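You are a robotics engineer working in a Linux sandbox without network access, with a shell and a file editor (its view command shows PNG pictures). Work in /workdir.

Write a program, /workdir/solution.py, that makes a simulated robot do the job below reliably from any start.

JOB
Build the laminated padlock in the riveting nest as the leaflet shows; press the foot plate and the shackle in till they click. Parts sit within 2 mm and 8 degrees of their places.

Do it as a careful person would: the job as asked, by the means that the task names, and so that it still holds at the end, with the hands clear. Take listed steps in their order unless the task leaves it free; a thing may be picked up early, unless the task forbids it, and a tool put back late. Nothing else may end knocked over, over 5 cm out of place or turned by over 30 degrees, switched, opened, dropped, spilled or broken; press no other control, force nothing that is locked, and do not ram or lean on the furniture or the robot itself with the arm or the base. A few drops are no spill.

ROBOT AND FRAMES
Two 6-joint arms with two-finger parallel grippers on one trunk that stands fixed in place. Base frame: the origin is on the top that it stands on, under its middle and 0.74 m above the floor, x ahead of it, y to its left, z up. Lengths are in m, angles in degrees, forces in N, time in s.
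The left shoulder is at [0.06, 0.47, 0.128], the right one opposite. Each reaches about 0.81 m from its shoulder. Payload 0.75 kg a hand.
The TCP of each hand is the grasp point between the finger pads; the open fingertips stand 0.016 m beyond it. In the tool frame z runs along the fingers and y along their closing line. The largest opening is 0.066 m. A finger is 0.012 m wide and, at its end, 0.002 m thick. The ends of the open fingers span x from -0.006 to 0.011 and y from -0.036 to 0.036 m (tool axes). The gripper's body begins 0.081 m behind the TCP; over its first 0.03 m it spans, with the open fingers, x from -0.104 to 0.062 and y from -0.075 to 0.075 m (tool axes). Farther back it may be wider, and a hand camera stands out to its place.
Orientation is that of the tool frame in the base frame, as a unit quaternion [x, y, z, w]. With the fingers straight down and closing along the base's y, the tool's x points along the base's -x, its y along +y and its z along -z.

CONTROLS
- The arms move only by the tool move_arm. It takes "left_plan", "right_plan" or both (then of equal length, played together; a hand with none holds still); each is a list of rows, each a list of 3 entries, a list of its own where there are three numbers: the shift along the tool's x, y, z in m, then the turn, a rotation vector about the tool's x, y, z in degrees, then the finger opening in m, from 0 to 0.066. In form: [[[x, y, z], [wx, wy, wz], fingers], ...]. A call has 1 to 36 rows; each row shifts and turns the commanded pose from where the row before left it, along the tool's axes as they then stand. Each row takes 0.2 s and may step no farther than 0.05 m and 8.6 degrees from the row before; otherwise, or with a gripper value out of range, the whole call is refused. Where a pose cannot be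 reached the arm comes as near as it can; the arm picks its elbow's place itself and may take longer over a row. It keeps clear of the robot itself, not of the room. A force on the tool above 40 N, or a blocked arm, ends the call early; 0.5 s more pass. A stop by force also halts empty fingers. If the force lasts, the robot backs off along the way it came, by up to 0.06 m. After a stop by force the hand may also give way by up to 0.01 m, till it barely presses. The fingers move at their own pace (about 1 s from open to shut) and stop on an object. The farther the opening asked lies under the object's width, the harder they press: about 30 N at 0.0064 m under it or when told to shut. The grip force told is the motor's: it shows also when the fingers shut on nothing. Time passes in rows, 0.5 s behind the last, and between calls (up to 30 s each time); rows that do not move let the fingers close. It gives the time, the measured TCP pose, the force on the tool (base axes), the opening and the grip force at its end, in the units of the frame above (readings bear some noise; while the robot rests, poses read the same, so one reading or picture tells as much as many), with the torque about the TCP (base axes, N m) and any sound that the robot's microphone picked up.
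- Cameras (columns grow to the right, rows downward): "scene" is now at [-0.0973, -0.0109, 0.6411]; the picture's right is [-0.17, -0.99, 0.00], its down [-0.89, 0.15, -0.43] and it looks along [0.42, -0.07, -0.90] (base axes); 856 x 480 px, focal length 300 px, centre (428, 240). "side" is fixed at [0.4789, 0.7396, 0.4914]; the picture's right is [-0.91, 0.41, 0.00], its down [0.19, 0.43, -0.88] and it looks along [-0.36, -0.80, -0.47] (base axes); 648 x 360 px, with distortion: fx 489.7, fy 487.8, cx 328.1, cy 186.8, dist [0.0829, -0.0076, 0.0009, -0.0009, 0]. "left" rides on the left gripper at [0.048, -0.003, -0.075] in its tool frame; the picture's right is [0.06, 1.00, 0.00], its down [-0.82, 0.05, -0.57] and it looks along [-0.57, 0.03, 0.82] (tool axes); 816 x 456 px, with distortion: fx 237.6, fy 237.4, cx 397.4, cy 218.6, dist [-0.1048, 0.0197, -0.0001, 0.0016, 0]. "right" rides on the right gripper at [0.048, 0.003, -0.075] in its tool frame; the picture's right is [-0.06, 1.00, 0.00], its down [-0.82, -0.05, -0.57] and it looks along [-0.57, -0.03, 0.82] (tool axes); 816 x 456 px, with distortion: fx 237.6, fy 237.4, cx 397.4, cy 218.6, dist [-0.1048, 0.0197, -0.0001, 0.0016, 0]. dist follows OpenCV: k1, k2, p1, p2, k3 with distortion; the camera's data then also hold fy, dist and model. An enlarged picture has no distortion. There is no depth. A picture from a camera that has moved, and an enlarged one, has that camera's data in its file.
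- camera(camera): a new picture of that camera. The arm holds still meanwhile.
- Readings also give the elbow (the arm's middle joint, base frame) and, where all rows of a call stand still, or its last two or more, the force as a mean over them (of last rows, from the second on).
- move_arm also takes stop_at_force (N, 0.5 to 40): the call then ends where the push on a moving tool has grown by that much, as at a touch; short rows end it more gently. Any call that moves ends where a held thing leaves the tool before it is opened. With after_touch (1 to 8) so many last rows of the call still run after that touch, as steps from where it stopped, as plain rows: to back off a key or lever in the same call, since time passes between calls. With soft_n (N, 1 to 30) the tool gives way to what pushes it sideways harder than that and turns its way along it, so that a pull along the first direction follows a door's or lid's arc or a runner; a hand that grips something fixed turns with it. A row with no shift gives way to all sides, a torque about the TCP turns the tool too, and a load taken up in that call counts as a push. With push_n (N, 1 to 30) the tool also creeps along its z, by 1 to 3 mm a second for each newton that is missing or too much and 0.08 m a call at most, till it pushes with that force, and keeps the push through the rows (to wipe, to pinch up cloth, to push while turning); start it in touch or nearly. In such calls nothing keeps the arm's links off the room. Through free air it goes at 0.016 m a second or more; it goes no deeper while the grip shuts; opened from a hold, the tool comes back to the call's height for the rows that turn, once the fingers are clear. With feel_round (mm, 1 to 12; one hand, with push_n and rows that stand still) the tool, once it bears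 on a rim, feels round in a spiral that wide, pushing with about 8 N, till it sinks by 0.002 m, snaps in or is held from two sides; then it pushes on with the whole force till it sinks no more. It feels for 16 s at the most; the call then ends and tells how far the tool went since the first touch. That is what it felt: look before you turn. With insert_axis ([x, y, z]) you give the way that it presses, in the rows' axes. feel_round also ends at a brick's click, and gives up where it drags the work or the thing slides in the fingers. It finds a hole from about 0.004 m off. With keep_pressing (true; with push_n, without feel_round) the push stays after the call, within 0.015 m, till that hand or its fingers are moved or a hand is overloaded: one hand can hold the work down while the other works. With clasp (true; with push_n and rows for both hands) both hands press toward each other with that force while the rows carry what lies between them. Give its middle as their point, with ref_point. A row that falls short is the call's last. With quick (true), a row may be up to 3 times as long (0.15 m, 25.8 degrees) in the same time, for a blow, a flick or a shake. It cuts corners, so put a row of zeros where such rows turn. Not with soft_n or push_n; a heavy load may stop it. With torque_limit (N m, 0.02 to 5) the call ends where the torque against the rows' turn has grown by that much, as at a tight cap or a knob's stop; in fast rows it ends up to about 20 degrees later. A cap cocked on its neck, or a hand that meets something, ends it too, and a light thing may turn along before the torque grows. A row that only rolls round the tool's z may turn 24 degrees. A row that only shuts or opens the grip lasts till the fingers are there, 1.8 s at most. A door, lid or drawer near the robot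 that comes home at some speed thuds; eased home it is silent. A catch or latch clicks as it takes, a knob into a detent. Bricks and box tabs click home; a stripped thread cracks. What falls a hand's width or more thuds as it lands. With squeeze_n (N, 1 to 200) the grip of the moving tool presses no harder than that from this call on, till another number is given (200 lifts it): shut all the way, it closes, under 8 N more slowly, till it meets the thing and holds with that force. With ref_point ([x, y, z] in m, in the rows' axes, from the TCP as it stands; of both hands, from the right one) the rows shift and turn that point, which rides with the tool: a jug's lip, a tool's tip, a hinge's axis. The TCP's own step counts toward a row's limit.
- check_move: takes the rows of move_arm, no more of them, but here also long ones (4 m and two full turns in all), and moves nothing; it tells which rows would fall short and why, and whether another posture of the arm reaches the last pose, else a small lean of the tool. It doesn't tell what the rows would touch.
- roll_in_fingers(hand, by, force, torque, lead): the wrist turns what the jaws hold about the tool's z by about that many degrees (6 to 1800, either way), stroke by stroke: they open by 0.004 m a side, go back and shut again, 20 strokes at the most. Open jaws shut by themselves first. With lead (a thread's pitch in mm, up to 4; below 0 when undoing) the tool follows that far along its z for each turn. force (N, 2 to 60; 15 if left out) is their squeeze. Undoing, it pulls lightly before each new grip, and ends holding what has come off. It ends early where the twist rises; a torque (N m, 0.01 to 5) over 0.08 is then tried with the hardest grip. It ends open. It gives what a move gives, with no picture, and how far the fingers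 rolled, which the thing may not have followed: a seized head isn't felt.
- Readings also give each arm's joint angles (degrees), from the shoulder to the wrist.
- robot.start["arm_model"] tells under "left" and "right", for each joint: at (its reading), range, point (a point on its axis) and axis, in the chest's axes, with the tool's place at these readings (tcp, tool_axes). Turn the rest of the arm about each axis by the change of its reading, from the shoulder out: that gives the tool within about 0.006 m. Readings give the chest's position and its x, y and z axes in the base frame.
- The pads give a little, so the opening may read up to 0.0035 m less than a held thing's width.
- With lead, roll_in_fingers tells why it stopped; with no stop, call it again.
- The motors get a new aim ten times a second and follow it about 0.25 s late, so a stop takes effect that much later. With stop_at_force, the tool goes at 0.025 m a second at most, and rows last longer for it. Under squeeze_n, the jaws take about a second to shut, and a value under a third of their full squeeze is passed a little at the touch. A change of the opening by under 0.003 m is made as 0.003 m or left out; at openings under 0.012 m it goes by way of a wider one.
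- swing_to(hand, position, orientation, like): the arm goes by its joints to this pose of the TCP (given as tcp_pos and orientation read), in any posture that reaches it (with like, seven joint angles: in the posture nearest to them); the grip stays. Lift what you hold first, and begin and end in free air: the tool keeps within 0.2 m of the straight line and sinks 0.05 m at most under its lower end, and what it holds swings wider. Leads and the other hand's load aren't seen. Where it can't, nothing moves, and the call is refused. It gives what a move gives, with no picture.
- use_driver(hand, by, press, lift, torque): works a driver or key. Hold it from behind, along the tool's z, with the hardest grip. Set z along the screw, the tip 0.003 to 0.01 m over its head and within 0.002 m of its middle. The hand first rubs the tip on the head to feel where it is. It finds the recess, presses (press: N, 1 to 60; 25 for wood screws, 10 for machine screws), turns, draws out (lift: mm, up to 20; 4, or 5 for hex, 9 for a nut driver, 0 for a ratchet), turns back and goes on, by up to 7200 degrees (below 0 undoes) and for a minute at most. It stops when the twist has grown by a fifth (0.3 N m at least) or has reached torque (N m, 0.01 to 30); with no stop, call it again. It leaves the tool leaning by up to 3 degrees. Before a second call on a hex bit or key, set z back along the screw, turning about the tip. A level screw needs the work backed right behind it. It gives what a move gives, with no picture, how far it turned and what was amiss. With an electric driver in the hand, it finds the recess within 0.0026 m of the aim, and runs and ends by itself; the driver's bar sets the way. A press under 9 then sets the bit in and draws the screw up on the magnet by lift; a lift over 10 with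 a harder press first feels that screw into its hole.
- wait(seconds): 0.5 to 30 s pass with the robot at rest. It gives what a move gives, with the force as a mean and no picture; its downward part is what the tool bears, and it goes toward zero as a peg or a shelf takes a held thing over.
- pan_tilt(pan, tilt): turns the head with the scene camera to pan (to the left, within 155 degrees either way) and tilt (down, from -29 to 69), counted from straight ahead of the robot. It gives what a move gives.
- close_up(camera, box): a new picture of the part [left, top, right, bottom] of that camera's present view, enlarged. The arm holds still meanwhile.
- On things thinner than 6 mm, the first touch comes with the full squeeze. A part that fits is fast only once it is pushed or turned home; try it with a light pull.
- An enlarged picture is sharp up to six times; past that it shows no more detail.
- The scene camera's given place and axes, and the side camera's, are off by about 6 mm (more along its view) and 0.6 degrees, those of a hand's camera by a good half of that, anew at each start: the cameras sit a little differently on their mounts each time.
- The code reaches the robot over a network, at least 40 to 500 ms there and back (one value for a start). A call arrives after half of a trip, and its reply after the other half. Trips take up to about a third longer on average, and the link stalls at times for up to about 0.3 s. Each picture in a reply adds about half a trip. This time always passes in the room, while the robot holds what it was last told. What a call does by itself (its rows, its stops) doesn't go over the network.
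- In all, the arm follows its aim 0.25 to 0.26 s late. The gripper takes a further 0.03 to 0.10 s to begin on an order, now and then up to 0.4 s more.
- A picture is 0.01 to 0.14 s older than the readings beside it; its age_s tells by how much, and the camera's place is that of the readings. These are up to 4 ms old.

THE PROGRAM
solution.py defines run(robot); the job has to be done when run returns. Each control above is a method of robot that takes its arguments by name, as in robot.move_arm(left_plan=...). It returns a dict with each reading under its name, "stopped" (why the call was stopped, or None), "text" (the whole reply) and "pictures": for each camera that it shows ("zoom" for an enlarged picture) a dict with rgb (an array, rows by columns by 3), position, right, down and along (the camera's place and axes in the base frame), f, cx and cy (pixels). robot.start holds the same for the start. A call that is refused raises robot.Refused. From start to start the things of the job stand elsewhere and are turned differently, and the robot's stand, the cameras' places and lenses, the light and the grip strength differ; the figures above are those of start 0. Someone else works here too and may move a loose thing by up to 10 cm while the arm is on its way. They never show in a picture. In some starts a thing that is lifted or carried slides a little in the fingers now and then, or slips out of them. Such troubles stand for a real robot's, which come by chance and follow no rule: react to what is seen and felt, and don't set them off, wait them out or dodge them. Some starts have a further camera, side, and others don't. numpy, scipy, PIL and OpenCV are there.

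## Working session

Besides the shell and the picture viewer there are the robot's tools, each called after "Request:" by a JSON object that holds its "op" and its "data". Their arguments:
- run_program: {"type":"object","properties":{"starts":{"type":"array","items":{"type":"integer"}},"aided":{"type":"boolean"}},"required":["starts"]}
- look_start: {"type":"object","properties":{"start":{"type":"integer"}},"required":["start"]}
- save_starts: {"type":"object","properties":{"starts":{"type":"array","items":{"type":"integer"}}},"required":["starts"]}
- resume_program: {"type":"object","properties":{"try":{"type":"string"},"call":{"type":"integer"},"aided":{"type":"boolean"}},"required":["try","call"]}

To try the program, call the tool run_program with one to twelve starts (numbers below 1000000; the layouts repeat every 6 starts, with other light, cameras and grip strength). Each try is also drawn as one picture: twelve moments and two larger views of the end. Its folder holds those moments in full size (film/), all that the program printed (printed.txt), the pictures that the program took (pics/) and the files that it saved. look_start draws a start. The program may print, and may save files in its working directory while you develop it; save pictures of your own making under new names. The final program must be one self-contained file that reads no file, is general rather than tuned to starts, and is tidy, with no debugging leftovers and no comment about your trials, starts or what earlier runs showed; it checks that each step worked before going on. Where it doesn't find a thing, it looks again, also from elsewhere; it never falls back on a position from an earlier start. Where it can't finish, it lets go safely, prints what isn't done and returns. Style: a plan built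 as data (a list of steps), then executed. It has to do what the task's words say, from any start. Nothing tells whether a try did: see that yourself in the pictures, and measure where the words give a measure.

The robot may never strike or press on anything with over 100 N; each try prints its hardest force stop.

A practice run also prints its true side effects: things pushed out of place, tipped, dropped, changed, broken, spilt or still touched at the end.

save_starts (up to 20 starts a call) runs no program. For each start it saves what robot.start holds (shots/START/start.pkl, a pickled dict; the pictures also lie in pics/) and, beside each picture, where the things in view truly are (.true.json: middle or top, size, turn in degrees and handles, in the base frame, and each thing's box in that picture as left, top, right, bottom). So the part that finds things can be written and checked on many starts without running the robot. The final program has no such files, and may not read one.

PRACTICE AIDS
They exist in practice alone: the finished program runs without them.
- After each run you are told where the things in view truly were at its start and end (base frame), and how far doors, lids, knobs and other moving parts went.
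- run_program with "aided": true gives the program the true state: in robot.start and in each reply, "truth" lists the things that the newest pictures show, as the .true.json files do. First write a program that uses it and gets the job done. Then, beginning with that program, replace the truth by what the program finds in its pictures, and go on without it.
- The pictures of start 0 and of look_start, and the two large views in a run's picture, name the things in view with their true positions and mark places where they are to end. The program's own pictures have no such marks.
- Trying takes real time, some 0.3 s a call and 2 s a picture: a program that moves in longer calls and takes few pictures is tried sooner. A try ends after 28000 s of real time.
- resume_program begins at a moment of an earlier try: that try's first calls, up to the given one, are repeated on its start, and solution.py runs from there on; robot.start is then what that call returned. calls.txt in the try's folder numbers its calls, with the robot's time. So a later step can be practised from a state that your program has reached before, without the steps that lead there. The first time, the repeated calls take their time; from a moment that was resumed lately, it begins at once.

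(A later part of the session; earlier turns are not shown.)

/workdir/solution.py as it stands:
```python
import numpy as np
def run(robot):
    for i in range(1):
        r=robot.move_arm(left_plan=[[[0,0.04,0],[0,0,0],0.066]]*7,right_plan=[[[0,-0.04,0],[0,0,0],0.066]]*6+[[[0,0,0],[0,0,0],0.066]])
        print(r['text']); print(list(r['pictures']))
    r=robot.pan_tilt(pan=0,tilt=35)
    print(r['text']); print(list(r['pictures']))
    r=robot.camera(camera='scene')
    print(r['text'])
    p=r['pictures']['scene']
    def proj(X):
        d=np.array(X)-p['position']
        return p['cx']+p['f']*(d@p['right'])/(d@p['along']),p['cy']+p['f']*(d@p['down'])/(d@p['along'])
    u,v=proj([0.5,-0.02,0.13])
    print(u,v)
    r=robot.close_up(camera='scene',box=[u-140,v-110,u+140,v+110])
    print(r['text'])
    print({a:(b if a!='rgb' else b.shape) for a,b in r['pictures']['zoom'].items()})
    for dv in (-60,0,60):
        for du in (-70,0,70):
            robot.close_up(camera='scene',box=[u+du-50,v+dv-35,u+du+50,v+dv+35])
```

View /workdir/w/a.png

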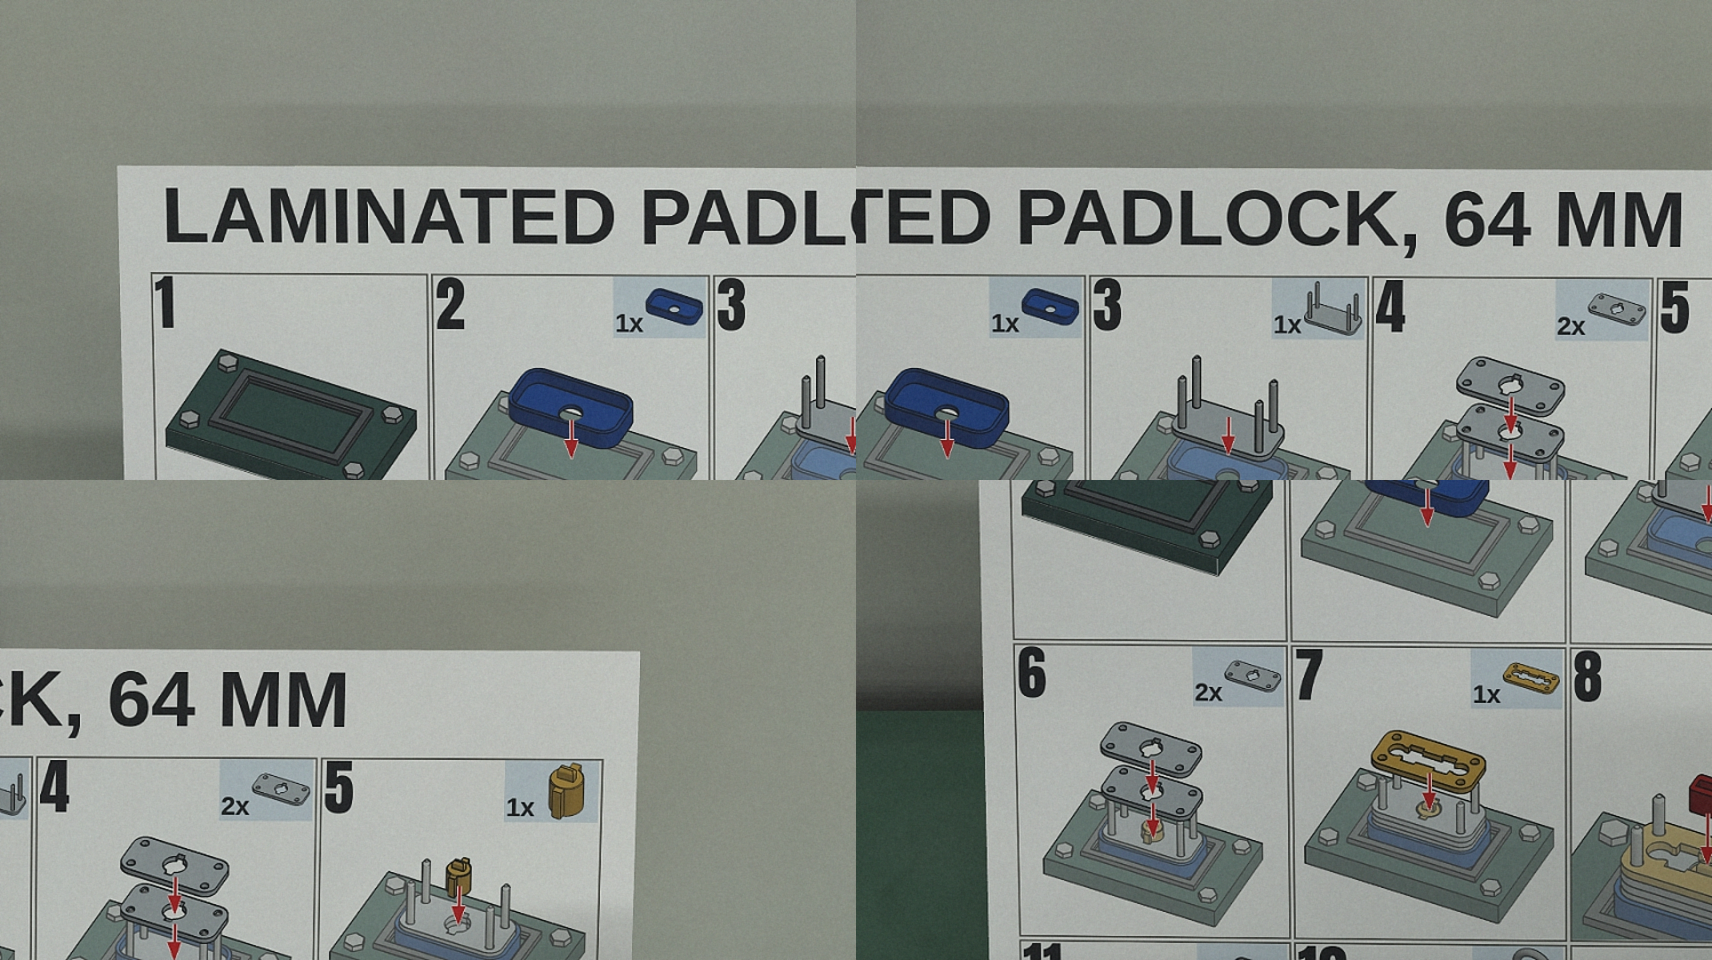

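View /workdir/w/b.png

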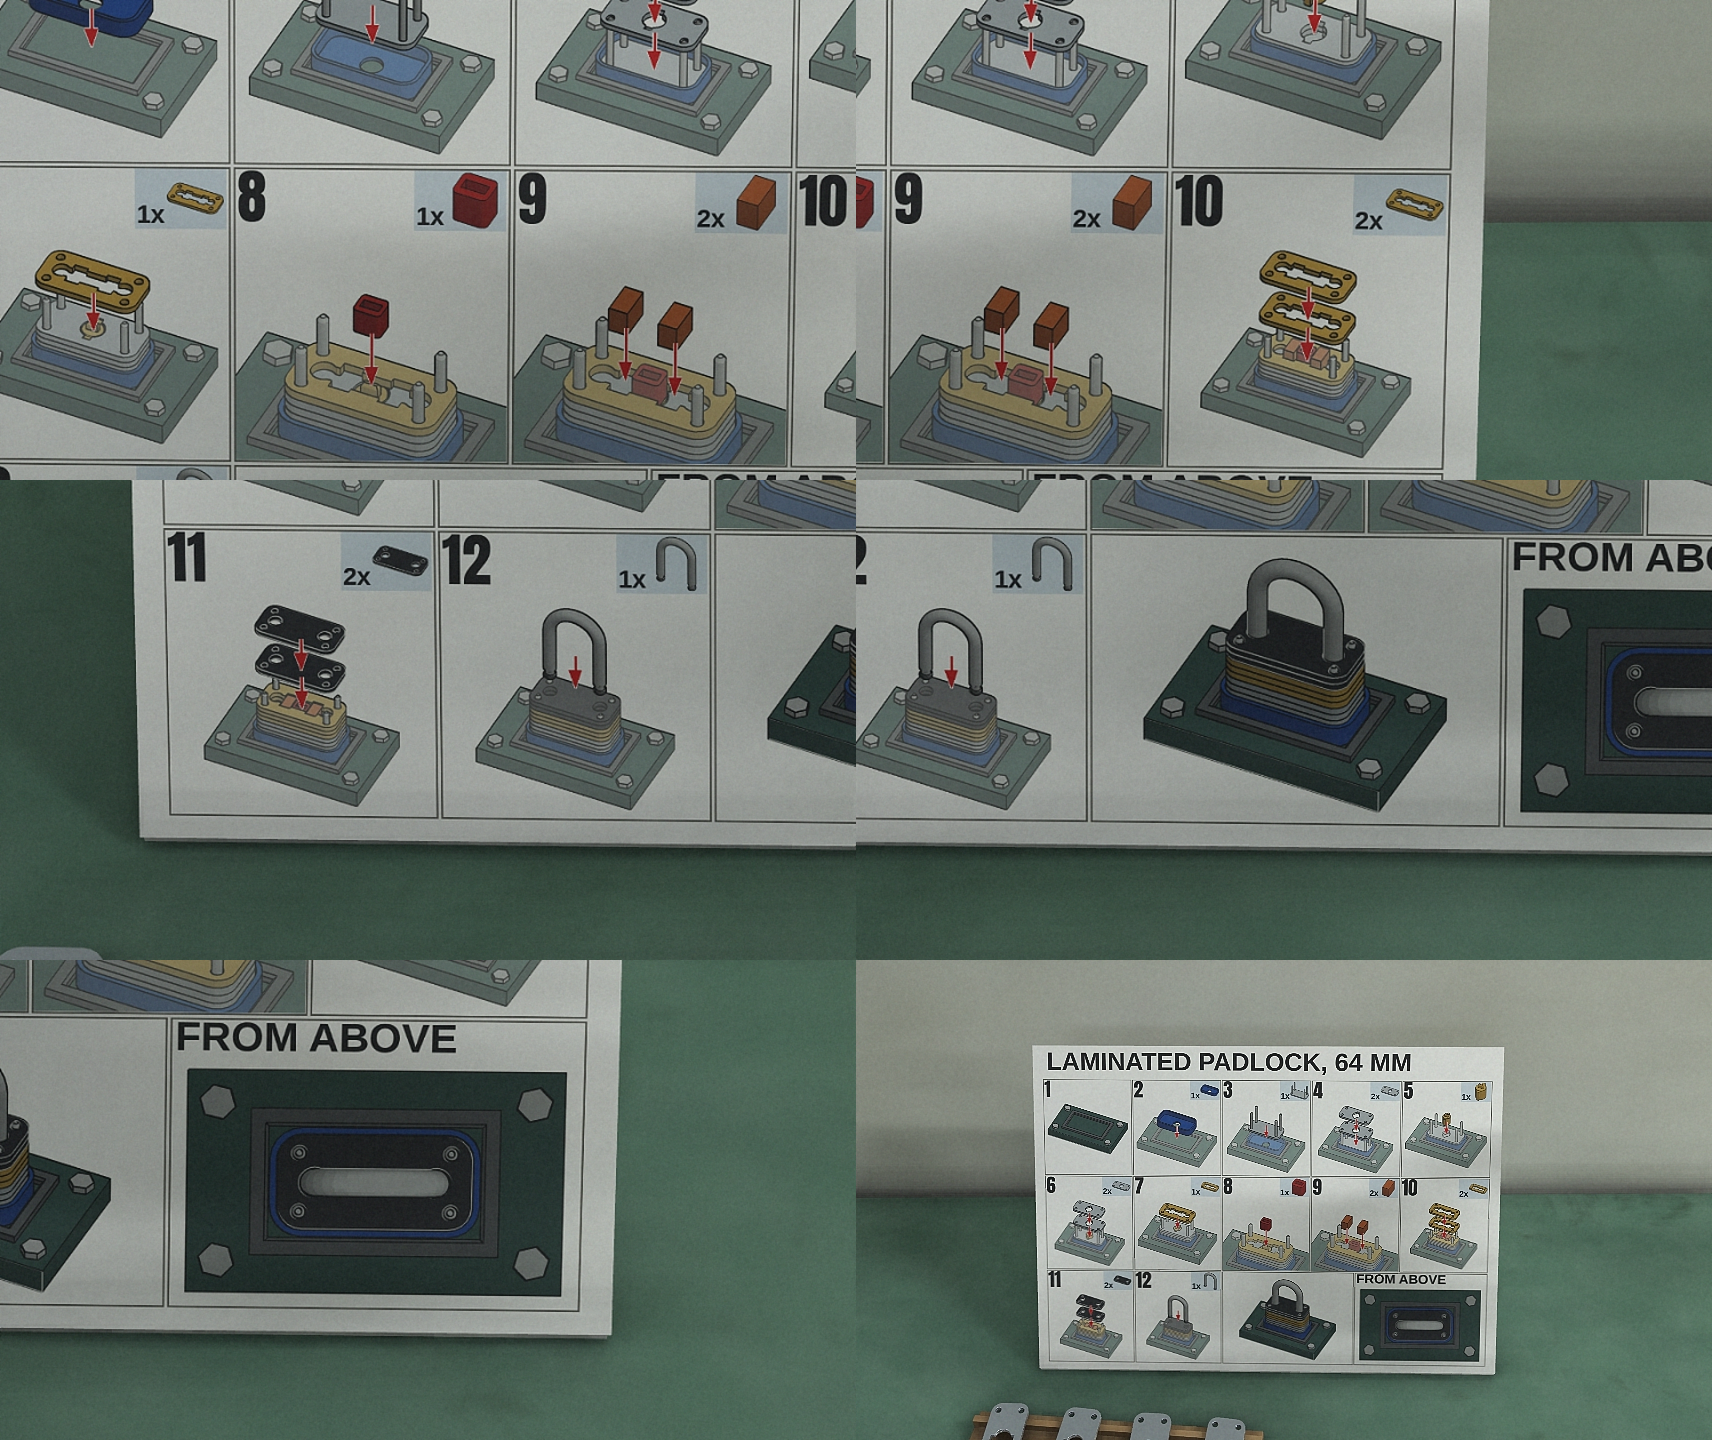

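```bash
cd /workdir
python3 -c "
import json
for s in range(18):
    t=json.load(open(f'shots/{s}/pics/000_scene.true.json'))['things']
    print(s,' '.join(f\"{x['name'].split()[-1][:4] if x['name'].split()[-1]!='plate' else x['name'][:4]}({x['centre'][0]*1000:.0f},{x['centre'][1]*1000:.0f},{x['yaw']:.0f})\" for x in t))
"
```

```text
0 bump(198,227,78) bore(25,-305,175) bore(34,-244,170) bore(43,-182,173) bore(52,-121,169) latc(260,-254,-167) latc(250,-193,-172) latc(240,-132,-169) shac(229,-71,-173) shac(219,-10,-167) core(198,64,108) cam(106,221,103) dog(159,305,73) dog(28,297,61) rive(304,237,111) shac(25,144,77)
1 bump(308,133,97) bore(99,-313,-151) bore(72,-258,-156) bore(45,-202,-153) bore(18,-146,-157) latc(214,-290,-172) latc(209,-228,-177) latc(203,-166,-174) shac(198,-105,-178) shac(193,-43,-172) core(90,154,92) cam(212,156,120) dog(78,263,59) dog(193,227,75) rive(150,253,87) shac(-2,246,111)
2 bump(133,219,98) bore(64,-290,-175) bore(62,-228,180) bore(60,-166,-177) bore(58,-104,179) latc(297,-214,-168) latc(287,-152,-173) latc(277,-91,-170) shac(267,-30,-174) shac(257,31,-168) core(260,101,120) cam(259,230,105) dog(178,323,46) dog(258,306,121) rive(345,295,101) shac(3,201,74)
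3 bump(82,-101,-102) bore(325,225,-2) bore(320,164,-7) bore(315,102,-4) bore(310,40,-8) latc(72,332,0) latc(69,270,-5) latc(66,208,-2) shac(63,146,-6) shac(60,84,0) core(234,-131,-106) cam(272,-147,-55) dog(114,-248,-97) dog(155,-390,-50) rive(97,-315,-62) shac(265,-286,-112)
4 bump(178,210,103) bore(93,-311,-143) bore(59,-260,-148) bore(24,-208,-145) bore(-10,-157,-149) latc(192,-344,162) latc(215,-286,157) latc(238,-228,160) shac(260,-171,156) shac(283,-113,162) core(108,180,121) cam(66,113,118) dog(49,288,70) dog(-13,369,106) rive(227,299,87) shac(18,197,76)
5 bump(299,78,116) bore(14,-298,176) bore(21,-237,171) bore(28,-175,174) bore(36,-114,170) latc(290,-409,-162) latc(274,-349,-167) latc(258,-289,-164) shac(242,-229,-168) shac(227,-169,-162) core(-8,168,61) cam(210,226,115) dog(151,258,72) dog(-24,249,114) rive(278,182,70) shac(47,278,96)
6 bump(198,227,78) bore(25,-305,175) bore(34,-244,170) bore(43,-182,173) bore(52,-121,169) latc(260,-254,-167) latc(250,-193,-172) latc(240,-132,-169) shac(229,-71,-173) shac(219,-10,-167) core(198,64,108) cam(106,221,103) dog(159,305,73) dog(28,297,61) rive(304,237,111) shac(25,144,77)
7 bump(308,133,97) bore(99,-313,-151) bore(72,-258,-156) bore(45,-202,-153) bore(18,-146,-157) latc(214,-290,-172) latc(209,-228,-177) latc(203,-166,-174) shac(198,-105,-178) shac(193,-43,-172) core(90,154,92) cam(212,156,120) dog(78,263,59) dog(193,227,75) rive(150,253,87) shac(-2,246,111)
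8 bump(133,219,98) bore(64,-290,-175) bore(62,-228,180) bore(60,-166,-177) bore(58,-104,179) latc(297,-214,-168) latc(287,-152,-173) latc(277,-91,-170) shac(267,-30,-174) shac(257,31,-168) core(260,101,120) cam(259,230,105) dog(178,323,46) dog(258,306,121) rive(345,295,101) shac(3,201,74)
9 bump(82,-101,-102) bore(325,225,-2) bore(320,164,-7) bore(315,102,-4) bore(310,40,-8) latc(72,332,0) latc(69,270,-5) latc(66,208,-2) shac(63,146,-6) shac(60,84,0) core(234,-131,-106) cam(272,-147,-55) dog(114,-248,-97) dog(155,-390,-50) rive(97,-315,-62) shac(265,-286,-112)
10 bump(178,210,103) bore(93,-311,-143) bore(59,-260,-148) bore(24,-208,-145) bore(-10,-157,-149) latc(192,-344,162) latc(215,-286,157) latc(238,-228,160) shac(260,-171,156) shac(283,-113,162) core(108,180,121) cam(66,113,118) dog(49,288,70) dog(-13,369,106) rive(227,299,87) shac(18,197,76)
11 bump(299,78,116) bore(14,-298,176) bore(21,-237,171) bore(28,-175,174) bore(36,-114,170) latc(290,-409,-162) latc(274,-349,-167) latc(258,-289,-164) shac(242,-229,-168) shac(227,-169,-162) core(-8,168,61) cam(209,226,115) dog(151,258,72) dog(-25,249,114) rive(278,182,70) shac(47,278,96)
12 bump(198,227,78) bore(25,-305,175) bore(34,-244,170) bore(43,-182,173) bore(52,-121,169) latc(260,-254,-167) latc(250,-193,-172) latc(240,-132,-169) shac(229,-71,-173) shac(219,-10,-167) core(198,64,108) cam(106,221,103) dog(159,305,73) dog(28,297,61) rive(304,237,111) shac(25,144,77)
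13 bump(308,133,97) bore(99,-313,-151) bore(72,-258,-156) bore(45,-202,-153) bore(18,-146,-157) latc(214,-290,-172) latc(209,-228,-177) latc(203,-167,-174) shac(198,-105,-178) shac(193,-43,-172) core(90,154,92) cam(212,156,120) dog(78,263,59) dog(193,227,75) rive(150,253,87) shac(-2,246,111)
14 bump(133,219,98) bore(64,-290,-175) bore(62,-228,180) bore(60,-166,-177) bore(58,-104,179) latc(297,-214,-168) latc(287,-152,-173) latc(277,-91,-170) shac(267,-30,-174) shac(257,31,-168) core(260,101,120) cam(259,230,105) dog(178,323,46) dog(258,306,121) rive(345,295,101) shac(3,201,74)
15 bump(82,-101,-102) bore(325,225,-2) bore(320,164,-7) bore(315,102,-4) bore(310,40,-8) latc(72,332,0) latc(69,270,-5) latc(66,208,-2) shac(63,146,-6) shac(60,84,0) core(234,-131,-106) cam(272,-147,-55) dog(114,-248,-97) dog(155,-390,-50) rive(97,-315,-62) shac(265,-286,-112)
16 bump(178,210,103) bore(93,-311,-143) bore(59,-260,-148) bore(24,-208,-145) bore(-10,-157,-149) latc(192,-344,162) latc(215,-286,157) latc(238,-228,160) shac(260,-171,156) shac(283,-113,162) core(108,180,121) cam(66,113,118) dog(49,288,70) dog(-13,369,106) rive(227,299,87) shac(18,197,76)
17 bump(299,78,116) bore(14,-298,176) bore(21,-237,171) bore(28,-175,174) bore(36,-114,170) latc(290,-409,-162) latc(274,-349,-167) latc(258,-289,-164) shac(242,-229,-168) shac(227,-169,-162) core(-8,168,61) cam(209,226,115) dog(151,258,72) dog(-25,249,114) rive(278,182,70) shac(47,278,96)
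```

```bash
cd /workdir; cat > w/devlib.py <<'EOF'
import numpy as np, pickle, cv2
from scipy.spatial.transform import Rotation as Rot
R0=np.diag([-1.,1,-1])
def Rz(d): return Rot.from_euler('z',d,degrees=True).as_matrix()
def Ry(d): return Rot.from_euler('y',d,degrees=True).as_matrix()
def Rx(d): return Rot.from_euler('x',d,degrees=True).as_matrix()
class Dev:
    def __init__(s,robot):
        s.r=robot; s.last=robot.start; s.log=[]; s.n=0
        s.open={h:robot.start[h+'_opening'] for h in('left','right')}
        s.rec('start',{},robot.start)
    def rec(s,name,kw,r):
        d={k:v for k,v in r.items() if k!='pictures'}
        d['pics']={c:{a:b for a,b in p.items() if a!='rgb'} for c,p in r['pictures'].items()}
        s.log.append(dict(n=s.n,name=name,kw=kw,r=d,last={k:v for k,v in s.last.items() if k not in('pictures','text','truth')})); s.n+=1
    def call(s,name,**kw):
        r=getattr(s.r,name)(**kw)
        if 'left_tcp_pos' in r: s.last=r
        s.rec(name,kw,r)
        return r
    def save(s): pickle.dump(s.log,open('log.pkl','wb'))
    def pose(s,h): return np.array(s.last[h+'_tcp_pos']),Rot.from_quat(s.last[h+'_orientation']).as_matrix()
    def rows(s,h,p,R,opening=None,step=0.03,ang=8,n=None):
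        p0,Rc=s.pose(h)
        if opening is not None: s.open[h]=opening
        w=Rot.from_matrix(Rc.T@R).as_rotvec(degrees=True)
        n=n or int(max(1,np.ceil(np.linalg.norm(p-p0)/step),np.ceil(np.linalg.norm(w)/ang)))
        out=[]
        for i in range(n):
            out.append([(Rc.T@(p-p0)/n).tolist(),(w/n).tolist(),min(0.066,s.open[h])])
            Rc=Rc@Rot.from_rotvec(w/n,degrees=True).as_matrix()
        return out
    def go(s,h,p,R,opening=None,step=0.03,n=None,**kw):
        rows=s.rows(h,np.array(p,float),R,opening,step,n=n)
        for i in range(0,len(rows),36):
            r=s.call('move_arm',**{h+'_plan':rows[i:i+36]},**kw)
            if r['stopped']: print('STOP',r['stopped'])
        pm,Rm=s.pose(h)
        print(s.n-1,h,'go',np.round(p,4),'err mm',np.round((pm-p)*1000,1),'deg',np.round(Rot.from_matrix(Rm@R.T).as_rotvec(degrees=True),1),'F',r[h+'_ft_force'],r[h+'_joint angles'])
        return r
    def campose(s,h):
        p,R=s.pose(h); sg=1 if h=='right' else -1
        c=s.r.start['pictures'][h]
        ps=np.array(s.r.start[h+'_tcp_pos']);Rs=Rot.from_quat(s.r.start[h+'_orientation']).as_matrix()
        Rc=Rs.T@np.c_[c['right'],c['down'],c['along']]; pc=Rs.T@(c['position']-ps)
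        return p+R@pc,R@Rc,c
    def zoom(s,h,X,half):
        pc,Rc,c=s.campose(h)
        d=Rc.T@(np.array(X)-pc)
        K=np.array([[c['f'],0,c['cx']],[0,c['fy'],c['cy']],[0,0,1]])
        u,v=cv2.projectPoints(d[None],np.zeros(3),np.zeros(3),K,c['dist'])[0][0,0]
        hw=half*c['f']/d[2]
        r=s.call('close_up',camera=h,box=[u-hw*1.79,v-hw,u+hw*1.79,v+hw])
        print(s.n-1,'zoom',r['text'],[round(x,1) for x in[u-hw*1.79,v-hw,u+hw*1.79,v+hw]],{k:v for k,v in r['pictures']['zoom'].items() if k!='rgb'})
        return r
EOF
cat > w/e1.py <<'EOF'
def run(robot):
    D=Dev(robot)
    try:
        print(robot.start.keys()); print(robot.start['truth'])
        T={}
        for t in robot.start['truth']['things'] if isinstance(robot.start['truth'],dict) else robot.start['truth']: T.setdefault(t['name'],[]).append(t)
        D.go('left',[0.3,0.35,0.25],R0)
        D.go('right',[0.3,-0.35,0.25],R0)
        for h,name,psi in [('left','padlock bumper',-90),('left','riveted foot plate',-90),('left','padlock core',-90),('left','padlock cam',-90),('left','locking dog',-90),('left','padlock shackle',-90),('right','bore plate',0),('right','latch plate',0),('right','shackle plate',0)]:
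            t=T[name][0]; X=np.array(t['centre'])
            yaw=(t['yaw']-psi+90)%180-90+psi
            R=Rz(yaw)@R0
            z=t['foot_top_z'][1]+0.04
            p,_=D.pose(h)
            D.go(h,[X[0],X[1],max(0.13,z)],R)
            D.go(h,[X[0],X[1],z],R)
            r=D.call('camera',camera=h)
            if name=='padlock bumper': print(r.get('truth'))
            D.zoom(h,X,max(t['size'])*0.5+0.012)
            R=Rz(yaw)@R0@Ry(30)
            D.go(h,np.array([X[0],X[1],z])+Rz(yaw)@[0.015,0,0],R)
            D.zoom(h,X,max(t['size'])*0.5+0.012)
            D.go(h,[X[0],X[1],0.14],Rz(yaw)@R0)
            if name=='padlock shackle': D.go('left',[0.25,0.3,0.25],R0)
        X=np.array([0.108,0.012,0.012])
        D.go('right',[X[0],X[1],0.13],Rz(90)@R0)
        D.go('right',[X[0],X[1],0.06],Rz(90)@R0)
        r=D.call('camera',camera='right'); print(r.get('truth'))
        D.zoom('right',X,0.06)
        D.go('right',[X[0],X[1]+0.02,0.06],Rz(90)@R0@Ry(30))
        D.zoom('right',X,0.07)
        D.call('camera',camera='scene')
    finally: D.save()
EOF
cat w/devlib.py w/e1.py > solution.py
```

```text
(no output)
```

Request:
{"op": "run_program", "data": {"starts": [0], "aided": true}}

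```text
start 0: the program ran to its end; ended at 88 s after 73 calls; force stops 0; side effects: none; picture: runs/003_start0/film.png
truly, at the start (base frame, m): padlock bumper middle [0.198, 0.227, 0.006], turned 78.0 degrees; bore plate middle [0.025, -0.305, 0.02], turned 175.0 degrees; bore plate middle [0.034, -0.244, 0.02], turned 170.0 degrees; bore plate middle [0.043, -0.182, 0.02], turned 173.0 degrees; bore plate middle [0.052, -0.121, 0.02], turned 169.0 degrees; latch plate middle [0.26, -0.254, 0.02], turned -167.0 degrees; latch plate middle [0.25, -0.193, 0.02], turned -172.0 degrees; latch plate middle [0.24, -0.132, 0.02], turned -169.0 degrees; shackle plate middle [0.229, -0.071, 0.02], turned -173.0 degrees; shackle plate middle [0.219, -0.01, 0.02], turned -167.0 degrees; padlock core middle [0.198, 0.064, 0.011], turned 108.0 degrees; padlock cam middle [0.106, 0.221, 0.006], turned 103.0 degrees; locking dog middle [0.159, 0.305, 0.006], turned 73.0 degrees; locking dog middle [0.028, 0.297, 0.006], turned 61.0 degrees; riveted foot plate middle [0.304, 0.237, 0.022], turned 111.0 degrees; padlock shackle middle [0.025, 0.144, 0.043], turned 77.0 degrees
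truly, at the end (base frame, m): padlock bumper middle [0.198, 0.227, 0.006], turned 78.0 degrees; bore plate middle [0.025, -0.305, 0.02], turned 175.0 degrees; bore plate middle [0.034, -0.244, 0.02], turned 170.0 degrees; bore plate middle [0.043, -0.182, 0.02], turned 173.0 degrees; bore plate middle [0.052, -0.121, 0.02], turned 169.0 degrees; latch plate middle [0.26, -0.254, 0.02], turned -167.0 degrees; latch plate middle [0.25, -0.193, 0.02], turned -172.0 degrees; latch plate middle [0.24, -0.132, 0.02], turned -169.0 degrees; shackle plate middle [0.229, -0.071, 0.02], turned -173.0 degrees; shackle plate middle [0.219, -0.01, 0.02], turned -167.0 degrees; padlock core middle [0.198, 0.064, 0.011], turned 108.0 degrees; padlock cam middle [0.106, 0.221, 0.006], turned 103.0 degrees; locking dog middle [0.159, 0.305, 0.006], turned 73.0 degrees; locking dog middle [0.028, 0.297, 0.006], turned 61.0 degrees; riveted foot plate middle [0.304, 0.237, 0.022], turned 111.0 degrees; padlock shackle middle [0.025, 0.144, 0.043], turned 77.0 degrees
69.0, 'tilt': 0, 'foot_top_z': [0.018, 0.022]}, {'name': 'latch plate', 'centre': [0.26, -0.254, 0.02], 'size': [0.064, 0.032, 0.004], 'yaw': -167.0, 'tilt': 0, 'foot_top_z': [0.018, 0.022]}, {'name': 'latch plate', 'centre': [0.25, -0.193, 0.02], 'size': [0.064, 0.032, 0.004], 'yaw': -172.0, 'tilt': 0, 'foot_top_z': [0.018, 0.022]}, {'name': 'latch plate', 'centre': [0.24, -0.132, 0.02], 'size': [0.064, 0.032, 0.004], 'yaw': -169.0, 'tilt': 0, 'foot_top_z': [0.018, 0.022]}, {'name': 'shackle plate', 'centre': [0.229, -0.071, 0.02], 'size': [0.064, 0.032, 0.004], 'yaw': -173.0, 'tilt': 0, 'foot_top_z': [0.018, 0.022]}, {'name': 'shackle plate', 'centre': [0.219, -0.01, 0.02], 'size': [0.064, 0.032, 0.004], 'yaw': -167.0,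 'tilt': 0, 'foot_top_z': [0.018, 0.022]}, {'name': 'padlock core', 'centre': [0.198, 0.064, 0.011], 'size': [0.014, 0.019, 0.021], 'yaw': 108.0, 'tilt': 0, 'foot_top_z': [0.0, 0.021]}, {'name': 'padlock cam', 'centre': [0.106, 0.221, 0.006], 'size': [0.012, 0.01, 0.011], 'yaw': 103.0, 'tilt': 0, 'foot_top_z': [0.0, 0.011]}, {'name': 'locking dog', 'centre': [0.159, 0.305, 0.006], 'size': [0.008, 0.014, 0.011], 'yaw': 73.0, 'tilt': 0, 'foot_top_z': [0.0, 0.011]}, {'name': 'locking dog', 'centre': [0.028, 0.297, 0.006], 'size': [0.008, 0.014, 0.011], 'yaw': 61.0, 'tilt': 0, 'foot_top_z': [0.0, 0.011]}, {'name': 'riveted foot plate', 'centre': [0.304, 0.237, 0.022], 'size': [0.064, 0.032, 0.043], 'yaw': 111.0, 'tilt': 0, 'foot_top_z': [0.0, 0.043]}, {'name': 'padlock shackle', 'centre': [0.025, 0.144, 0.043], 'size': [0.051, 0.01, 0.074], 'yaw': 77.0, 'tilt': 0, 'foot_top_z': [0.006, 0.08]}]
70 zoom 1.83 times; it has an f, cx and cy of its own [np.float64(198.7), np.float64(43.3), np.float64(591.3), np.float64(262.6)] {'position': array([ 0.1038, -0.033 ,  0.1387]), 'right': array([-0.9982,  0.0586, -0.0047]), 'down': array([0.045 , 0.8131, 0.5804]), 'along': array([ 0.0377,  0.5793, -0.8143]), 'f': 434.7, 'cx': 416.3, 'cy': 365.0, 'age_s': 0.129}
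71 right go [0.108 0.032 0.06 ] err mm [ 2.2 -0.2 -7.2] deg [ 2.5  0.1 -0.2] F [-1.4, -15.8, -1.5] [85.1, 65.9, 0.0, 17.6, -2.5, 124.0, -5.7]
72 zoom 1.51 times; it has an f, cx and cy of its own [np.float64(167.6), np.float64(36.0), np.float64(635.6), np.float64(297.4)] {'position': array([0.1081, 0.0234, 0.1409]), 'right': array([-0.9981,  0.0553, -0.0254]), 'down': array([0.0513, 0.9893, 0.1366]), 'along': array([ 0.0327,  0.1351, -0.9903]), 'f': 358.7, 'cx': 403.4, 'cy': 319.0, 'age_s': 0.132}
```

```bash
cd /workdir; grep -v "^\[{" runs/003_start0/printed.txt | grep -v zoom | cut -c1-170 | head -60; ls runs/003_start0 runs/003_start0/pics | grep -v json | tr '\n' ' '; python3 -c "
import pickle
L=pickle.load(open('runs/003_start0/log.pkl','rb'))
print(set(t['name'] for l in L for t in l['r'].get('truth',[])))
"
```

```text
dict_keys(['stopped', 'text', 'clock', 'left_tcp_pos', 'left_orientation', 'left_ft_force', 'left_ft_torque', 'left_opening', 'left_grip_force', 'left_joint angles', 'lef
1 left go [0.3  0.35 0.25] err mm [ 3.2 -1.3  1.1] deg [ 0.   0.1 -0.1] F [7.1, -3.8, 2.7] [26.4, -16.4, 0.0, 102.9, 0.1, 93.6, 26.3]
2 right go [ 0.3  -0.35  0.25] err mm [ 2.2 -2.1 -3.8] deg [ 0.7 -0.3 -0.2] F [7.7, 3.6, 2.7] [25.6, -17.3, 0.0, 104.7, 0.5, 92.1, 25.8]
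3 left go [0.198 0.227 0.13 ] err mm [0.5 0.  4.4] deg [-0.2 -1.   0.6] F [0.1, 1.1, 3.3] [60.9, -12.3, 0.0, 121.7, -0.9, 70.0, -40.2]
4 left go [0.198 0.227 0.052] err mm [-0.2 -3.4 -1. ] deg [-0.2 -0.3 -0.3] F [1.5, 0.0, 4.1] [60.9, -3.4, 0.0, 130.3, -0.3, 52.9, -41.3]
7 left go [0.1949 0.2123 0.052 ] err mm [-1.6  6.  -3.8] deg [0.2 0.5 0. ] F [-2.7, 7.1, 0.1] [72.0, 14.2, 0.0, 113.6, -14.4, 79.5, -24.1]
9 left go [0.198 0.227 0.14 ] err mm [ 1.7 -2.3 -1. ] deg [ 1.2 -0.2 -0. ] F [3.7, -7.8, 1.7] [60.9, -11.0, 0.0, 119.5, -0.8, 72.5, -40.9]
10 left go [0.304 0.237 0.13 ] err mm [-3.5  4.4  0.5] deg [-0.5  0.7 -0.2] F [-6.0, 5.4, -1.9] [43.0, -1.9, 0.0, 111.3, 0.9, 70.8, -26.5]
11 left go [0.304 0.237 0.083] err mm [ 4.6 -4.7  1.2] deg [-0.9 -0.2  0.1] F [0.3, -0.4, 4.7] [43.5, 3.2, 0.0, 114.7, 0.4, 61.4, -25.6]
14 left go [0.3094 0.223  0.083 ] err mm [-2.3  1.3 -2.9] deg [-0.1  0.1  0.2] F [-5.9, 6.9, -1.1] [50.0, 22.6, 0.0, 92.8, -9.1, 93.2, -17.0]
16 left go [0.304 0.237 0.14 ] err mm [ 1.  -1.3 -1.8] deg [1.4 0.2 0. ] F [7.6, -6.6, 1.4] [44.2, -0.6, 0.0, 108.2, -0.8, 73.4, -24.5]
17 left go [0.198 0.064 0.13 ] err mm [-3.7  1.3  4.1] deg [-0.6 -0.4 -0.2] F [-3.0, 9.5, -2.8] [71.8, 14.4, 0.0, 89.1, -0.3, 75.8, -0.4]
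18 left go [0.198 0.064 0.061] err mm [ 1.5 -3.7  4.1] deg [-0.2 -0.4 -0.2] F [0.3, -2.5, 3.8] [71.3, 20.1, 0.0, 94.5, -0.3, 65.1, -0.7]
21 left go [0.2026 0.0497 0.061 ] err mm [-0.3  3.4 -4.2] deg [0.2 0.1 0. ] F [-4.9, 13.6, 0.4] [71.3, 43.7, 0.0, 60.6, -0.3, 105.9, -0.7]
23 left go [0.198 0.064 0.14 ] err mm [ 1.6 -1.6 -6.3] deg [ 1.2  0.3 -0.1] F [3.1, -10.8, 0.3] [71.1, 16.5, 0.0, 86.0, -0.1, 78.7, -1.0]
24 left go [0.106 0.221 0.13 ] err mm [-0.7 -2.5  2.4] deg [-0.7 -0.2  0.4] F [3.1, -7.4, 2.1] [79.8, -16.8, 0.0, 126.4, 0.0, 69.7, 3.2]
25 left go [0.106 0.221 0.051] err mm [-1.8  2.4  5.6] deg [-1.1 -0.3 -0.1] F [-0.6, -1.3, 3.5] [79.9, -10.3, 0.0, 136.6, 0.0, 52.6, 2.7]
28 left go [0.1094 0.2064 0.051 ] err mm [ 1.3  2.  -5. ] deg [ 0.2 -0.1 -0.2] F [-1.4, 8.0, -0.8] [78.6, 14.2, 0.0, 114.0, 0.6, 82.0, 1.2]
30 left go [0.106 0.221 0.14 ] err mm [ 1.6 -2.8 -2.3] deg [1.  0.4 0.1] F [1.7, -7.5, 2.1] [79.2, -15.8, 0.0, 124.3, 0.2, 72.6, 2.2]
31 left go [0.159 0.305 0.13 ] err mm [-1.3 -0.4  1.1] deg [-0.9 -0.1  0.3] F [3.2, -6.2, -0.4] [59.1, -29.9, 0.0, 136.7, 0.3, 72.3, -47.8]
32 left go [0.159 0.305 0.051] err mm [ 1.  -3.3  2.8] deg [-0.6  0.1 -0.2] F [0.7, -0.8, 3.8] [59.0, -20.3, 0.0, 146.3, 0.4, 53.6, -48.6]
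35 left go [0.1546 0.2907 0.051 ] err mm [-1.6  4.9 -3.5] deg [ 0.5 -0.  -0.1] F [-1.4, 6.0, -0.5] [76.8, 0.5, 0.0, 133.3, -15.4, 73.7, -22.4]
37 left go [0.159 0.305 0.14 ] err mm [ 0.2  0.4 -2.7] deg [ 1.3  0.2 -0.2] F [0.8, 0.0, -5.3] [59.4, -28.8, 0.0, 134.8, -0.5, 75.2, -47.7]
38 left go [0.025 0.144 0.13 ] err mm [2.8 2.5 2.8] deg [-0.4 -0.4  0.1] F [1.3, 6.3, -2.4] [96.0, -3.6, 0.0, 112.8, -0.5, 70.5, -6.7]
39 left go [0.025 0.144 0.12 ] err mm [ 0.2 -4.2  5. ] deg [-0.9 -0.3  0.1] F [0.8, 1.7, 2.5] [96.3, -2.1, 0.0, 112.7, -0.5, 68.7, -6.5]
42 left go [0.0216 0.1294 0.12  ] err mm [1.5 8.9 0.3] deg [-20.    4.7  -0. ] F [2.0, 11.7, -1.0] [96.8, 5.0, 0.0, 105.4, -0.9, 79.1, -5.9]
44 left go [0.025 0.144 0.14 ] err mm [-0.9 -3.2 -3.4] deg [ 1.  -0.5 -0.1] F [-2.1, -9.9, 1.4] [96.5, -1.8, 0.0, 109.9, -0.5, 73.0, -6.5]
45 left go [0.25 0.3  0.25] err mm [-2.7  4.  -6.3] deg [-1.   0.9  0. ] F [-4.0, 3.3, -5.8] [40.5, -20.5, 0.0, 107.9, 1.3, 92.7, 40.5]
46 right go [ 0.025 -0.305  0.13 ] err mm [2.2 1.4 2.8] deg [ 0.4 -0.6  0.5] F [0.5, 0.7, 5.0] [101.8, -34.7, 0.0, 139.4, -0.6, 75.0, 106.4]
47 right go [ 0.025 -0.305  0.062] err mm [-2.2 -0.5  4.2] deg [ 0.3 -0.1 -0. ] F [1.1, 1.2, 4.1] [103.0, -28.1, 0.0, 149.2, -0.2, 58.7, 108.2]
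50 right go [ 0.0399 -0.3063  0.062 ] err mm [-16.4  -0.2   1.9] deg [ -2.8 -27.9  -0.2] F [-1.8, 5.7, 2.0] [100.2, -28.1, 0.0, 149.7, 2.4, 58.2, 104.2]
52 right go [ 0.025 -0.305  0.14 ] err mm [ 1.3 -2.6 -4.7] deg [-0.7  0.  -0. ] F [0.5, 0.7, -6.2] [101.5, -34.9, 0.0, 139.0, 0.2, 76.5, 106.4]
53 right go [ 0.26  -0.254  0.13 ] err mm [-6.1 -0.6  0.1] deg [ 0.6  1.  -0.4] F [-5.2, -4.2, -2.4] [47.2, -9.5, 0.0, 119.8, 1.2, 70.0, 34.1]
54 right go [ 0.26  -0.254  0.062] err mm [3.9 4.4 5.9] deg [ 0.6 -0.6  0.6] F [0.3, 0.7, 4.2] [47.2, -2.7, 0.0, 125.6, 0.1, 56.2, 33.6]
57 right go [ 0.2746 -0.2506  0.062 ] err mm [-3.2 -2.4 -2.4] deg [-0.3  0.2 -0.1] F [-6.6, -5.4, -0.1] [37.8, 16.5, 0.0, 107.3, 12.2, 84.3, 20.7]
59 right go [ 0.26  -0.254  0.14 ] err mm [ 3.3  3.  -1.7] deg [-0.3  1.  -0.1] F [6.5, 6.9, 2.2] [46.8, -8.0, 0.0, 116.5, 0.5, 72.4, 33.7]
60 right go [ 0.229 -0.071  0.13 ] err mm [-1.9 -3.6  0.9] deg [ 0.  -0.8  0.1] F [-3.7, -9.9, -2.3] [67.4, 15.3, 0.0, 88.3, -0.7, 76.1, 60.4]
61 right go [ 0.229 -0.071  0.062] err mm [2.5 3.3 5.2] deg [ 0.4 -0.4  0.2] F [0.5, 1.2, 3.4] [67.0, 20.6, 0.0, 93.2, -0.2, 65.8, 59.9]
64 right go [ 0.2439 -0.0692  0.062 ] err mm [ 1.  -4.6 -5. ] deg [-0.8 -0.3 -0.3] F [-7.6, -10.6, -0.2] [55.4, 34.7, 0.0, 77.0, 21.5, 89.7, 44.6]
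66 right go [ 0.229 -0.071  0.14 ] err mm [ 1.2  4.3 -5.2] deg [-0.5  1.3 -0. ] F [5.3, 12.9, 1.4] [66.6, 17.6, 0.0, 84.2, 1.1, 79.2, 59.3]
67 right go [0.108 0.012 0.13 ] err mm [ 0.2 -3.7  3.8] deg [ 0.6 -1.  -0.3] F [-1.4, -12.8, -3.2] [84.7, 25.1, 0.0, 72.7, -1.0, 81.6, -5.0]
68 right go [0.108 0.012 0.06 ] err mm [-1.5  4.   4.4] deg [ 0.2 -0.3  0.2] F [0.0, 2.1, 3.8] [84.6, 30.2, 0.0, 77.9, -0.3, 71.7, -5.5]
71 right go [0.108 0.032 0.06 ] err mm [ 2.2 -0.2 -7.2] deg [ 2.5  0.1 -0.2] F [-1.4, -15.8, -1.5] [85.1, 65.9, 0.0, 17.6, -2.5, 124.0, -5.7]
runs/003_start0: calls.txt film film.png log.pkl pics printed.txt solution.py  runs/003_start0/pics: 000_left.png 000_right.png 000_scene.png 000_side.png 006_left.png 007_zoom.png 009_zoom.png 014_left.png 015_zoom.png 018_zoom.png 023_left.png 024_zoom.png 026_zoom.png 031_left.png 032_zoom.png 034_zoom.png 039_left.png 040_zoom.png 043_zoom.png 048_left.png 049_zoom.png 051_zoom.png 057_right.png 058_zoom.png 061_zoom.png 066_right.png 067_zoom.png 069_zoom.png 074_right.png 075_zoom.png 078_zoom.png 083_right.png 084_zoom.png 086_zoom.png 087_scene.png {'bore plate', 'padlock cam', 'padlock bumper', 'latch plate', 'riveted foot plate', 'shackle plate', 'padlock core', 'locking dog', 'padlock shackle'}
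```

```bash
cd /workdir; cat > w/mont.py <<'EOF'
import sys,cv2,numpy as np,glob
def mont(files,out,cols=2,scale=1.0):
    ims=[]
    for f in files:
        im=cv2.imread(f) if isinstance(f,str) else f
        if scale!=1: im=cv2.resize(im,None,fx=scale,fy=scale,interpolation=cv2.INTER_AREA)
        if isinstance(f,str): cv2.putText(im,f.split('/')[-1][:-4],(4,16),0,0.55,(0,255,255),1)
        ims.append(im)
    H=max(i.shape[0] for i in ims);W=max(i.shape[1] for i in ims)
    rows=(len(ims)+cols-1)//cols
    o=np.zeros((H*rows,W*cols,3),np.uint8)
    for k,im in enumerate(ims): o[k//cols*H:k//cols*H+im.shape[0],k%cols*W:k%cols*W+im.shape[1]]=im
    cv2.imwrite(out,o)
if __name__=='__main__':
    d=sys.argv[1]; cols=int(sys.argv[2]); sc=float(sys.argv[3])
    mont([sorted(glob.glob(f'{d}/pics/{int(n):03d}_*.png'))[0] for n in sys.argv[4:]],'/workdir/w/m.png',cols,sc)
EOF
python3 w/mont.py runs/003_start0 2 1 6 7 9 15 18 24 26 32
```

```text
(no output)
```

View /workdir/w/m.png

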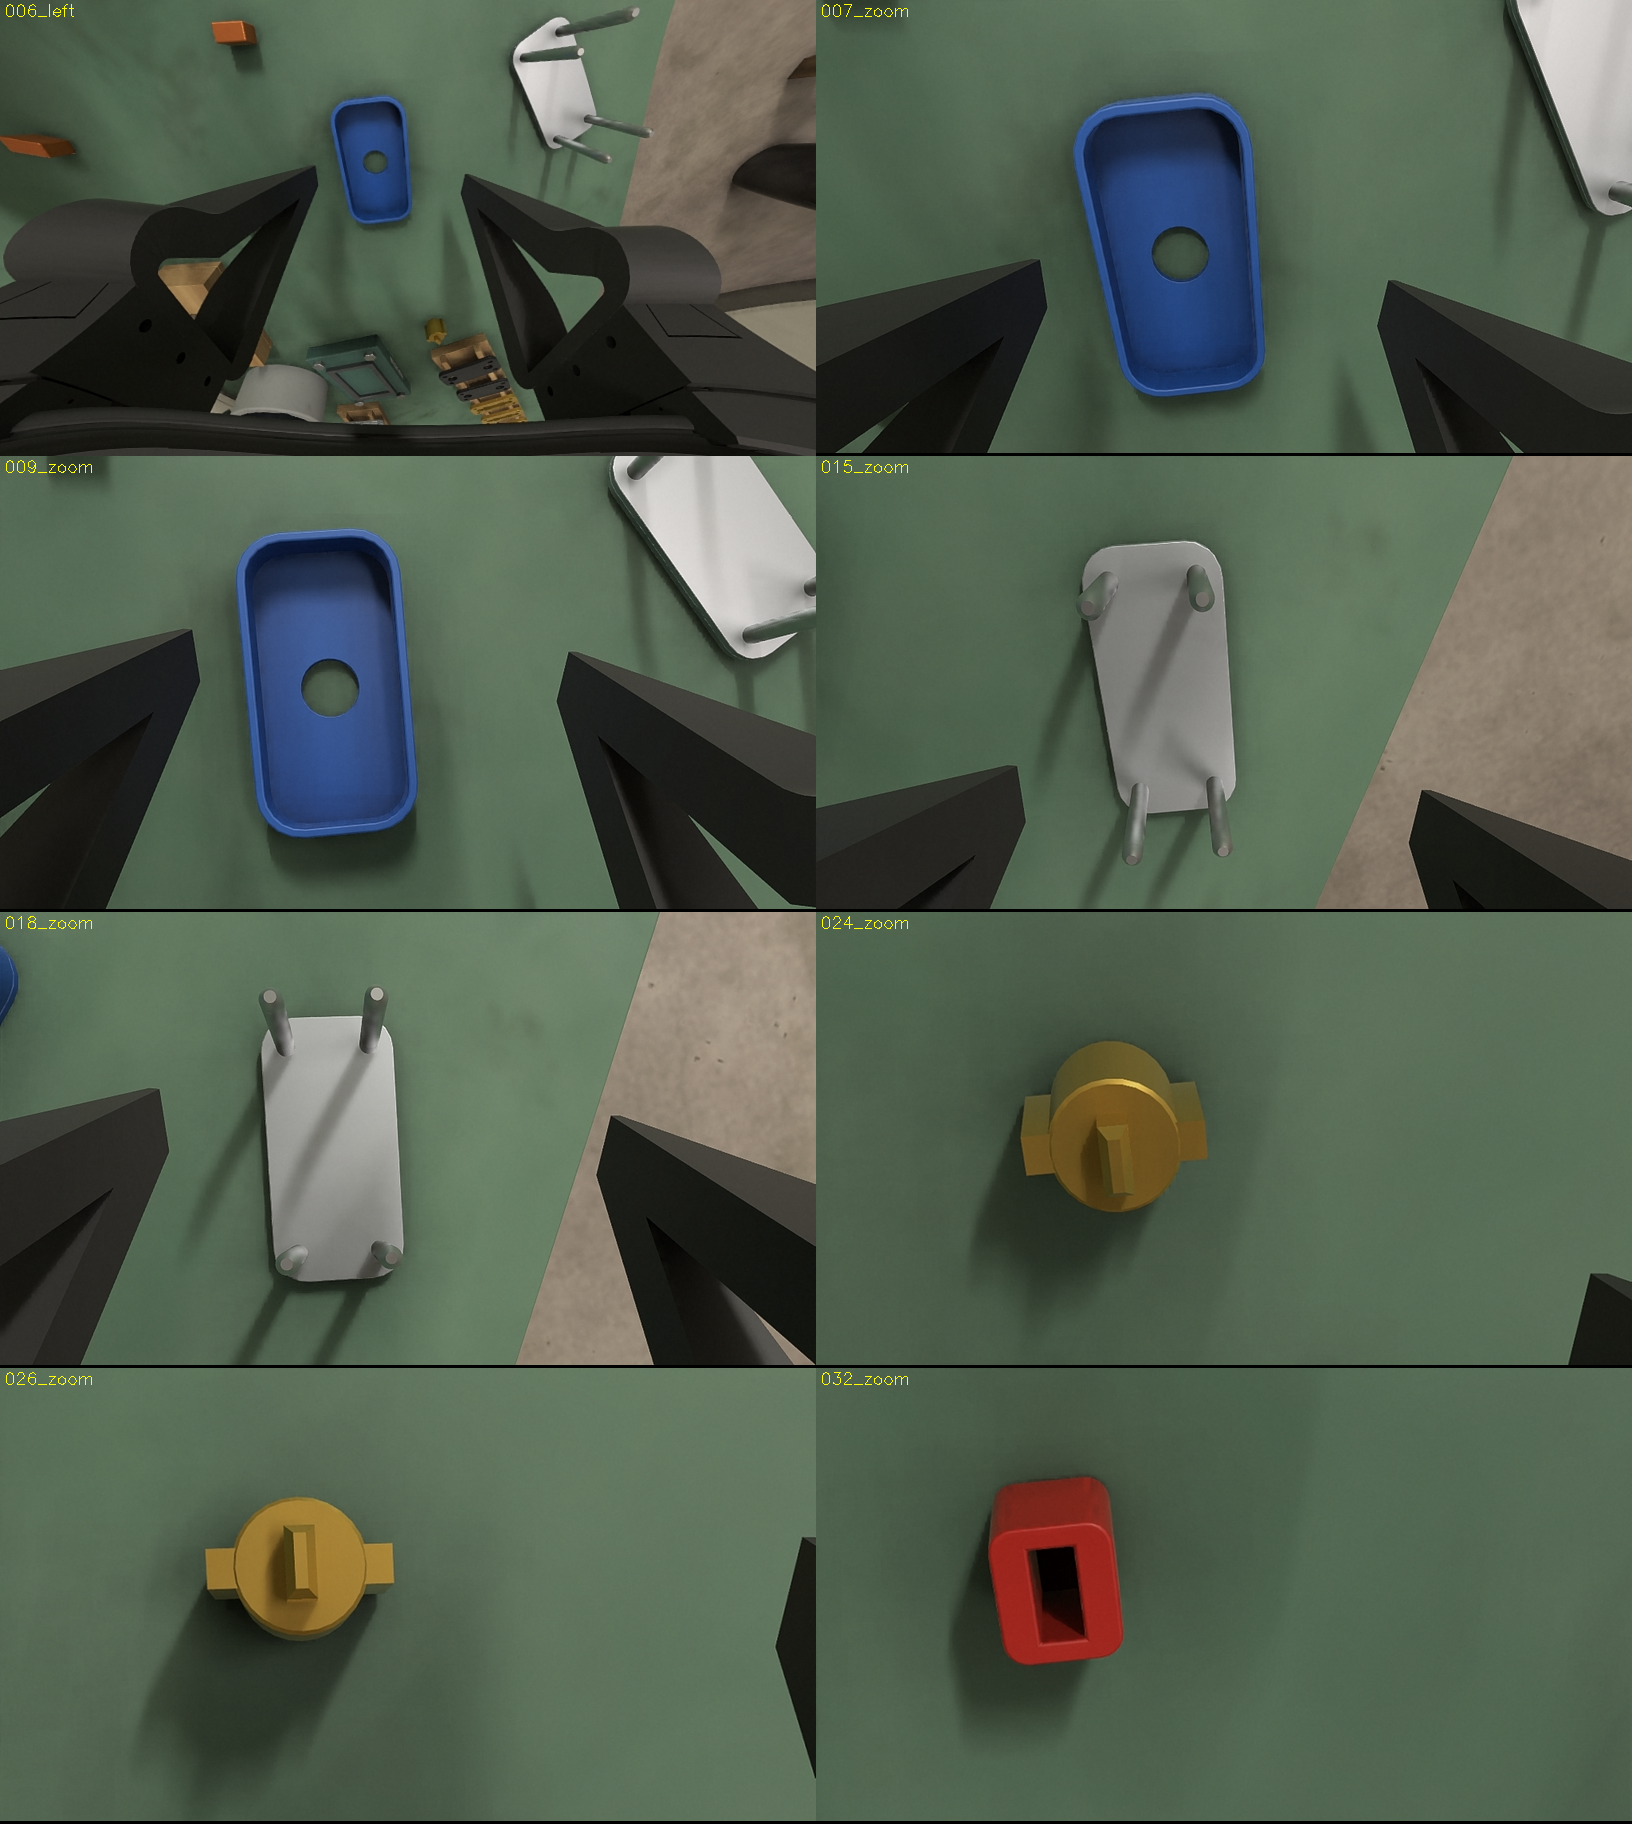

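```bash
cd /workdir; python3 w/mont.py runs/003_start0 2 1 40 49 58 69 78 86 84 67
```

```text
(no output)
```

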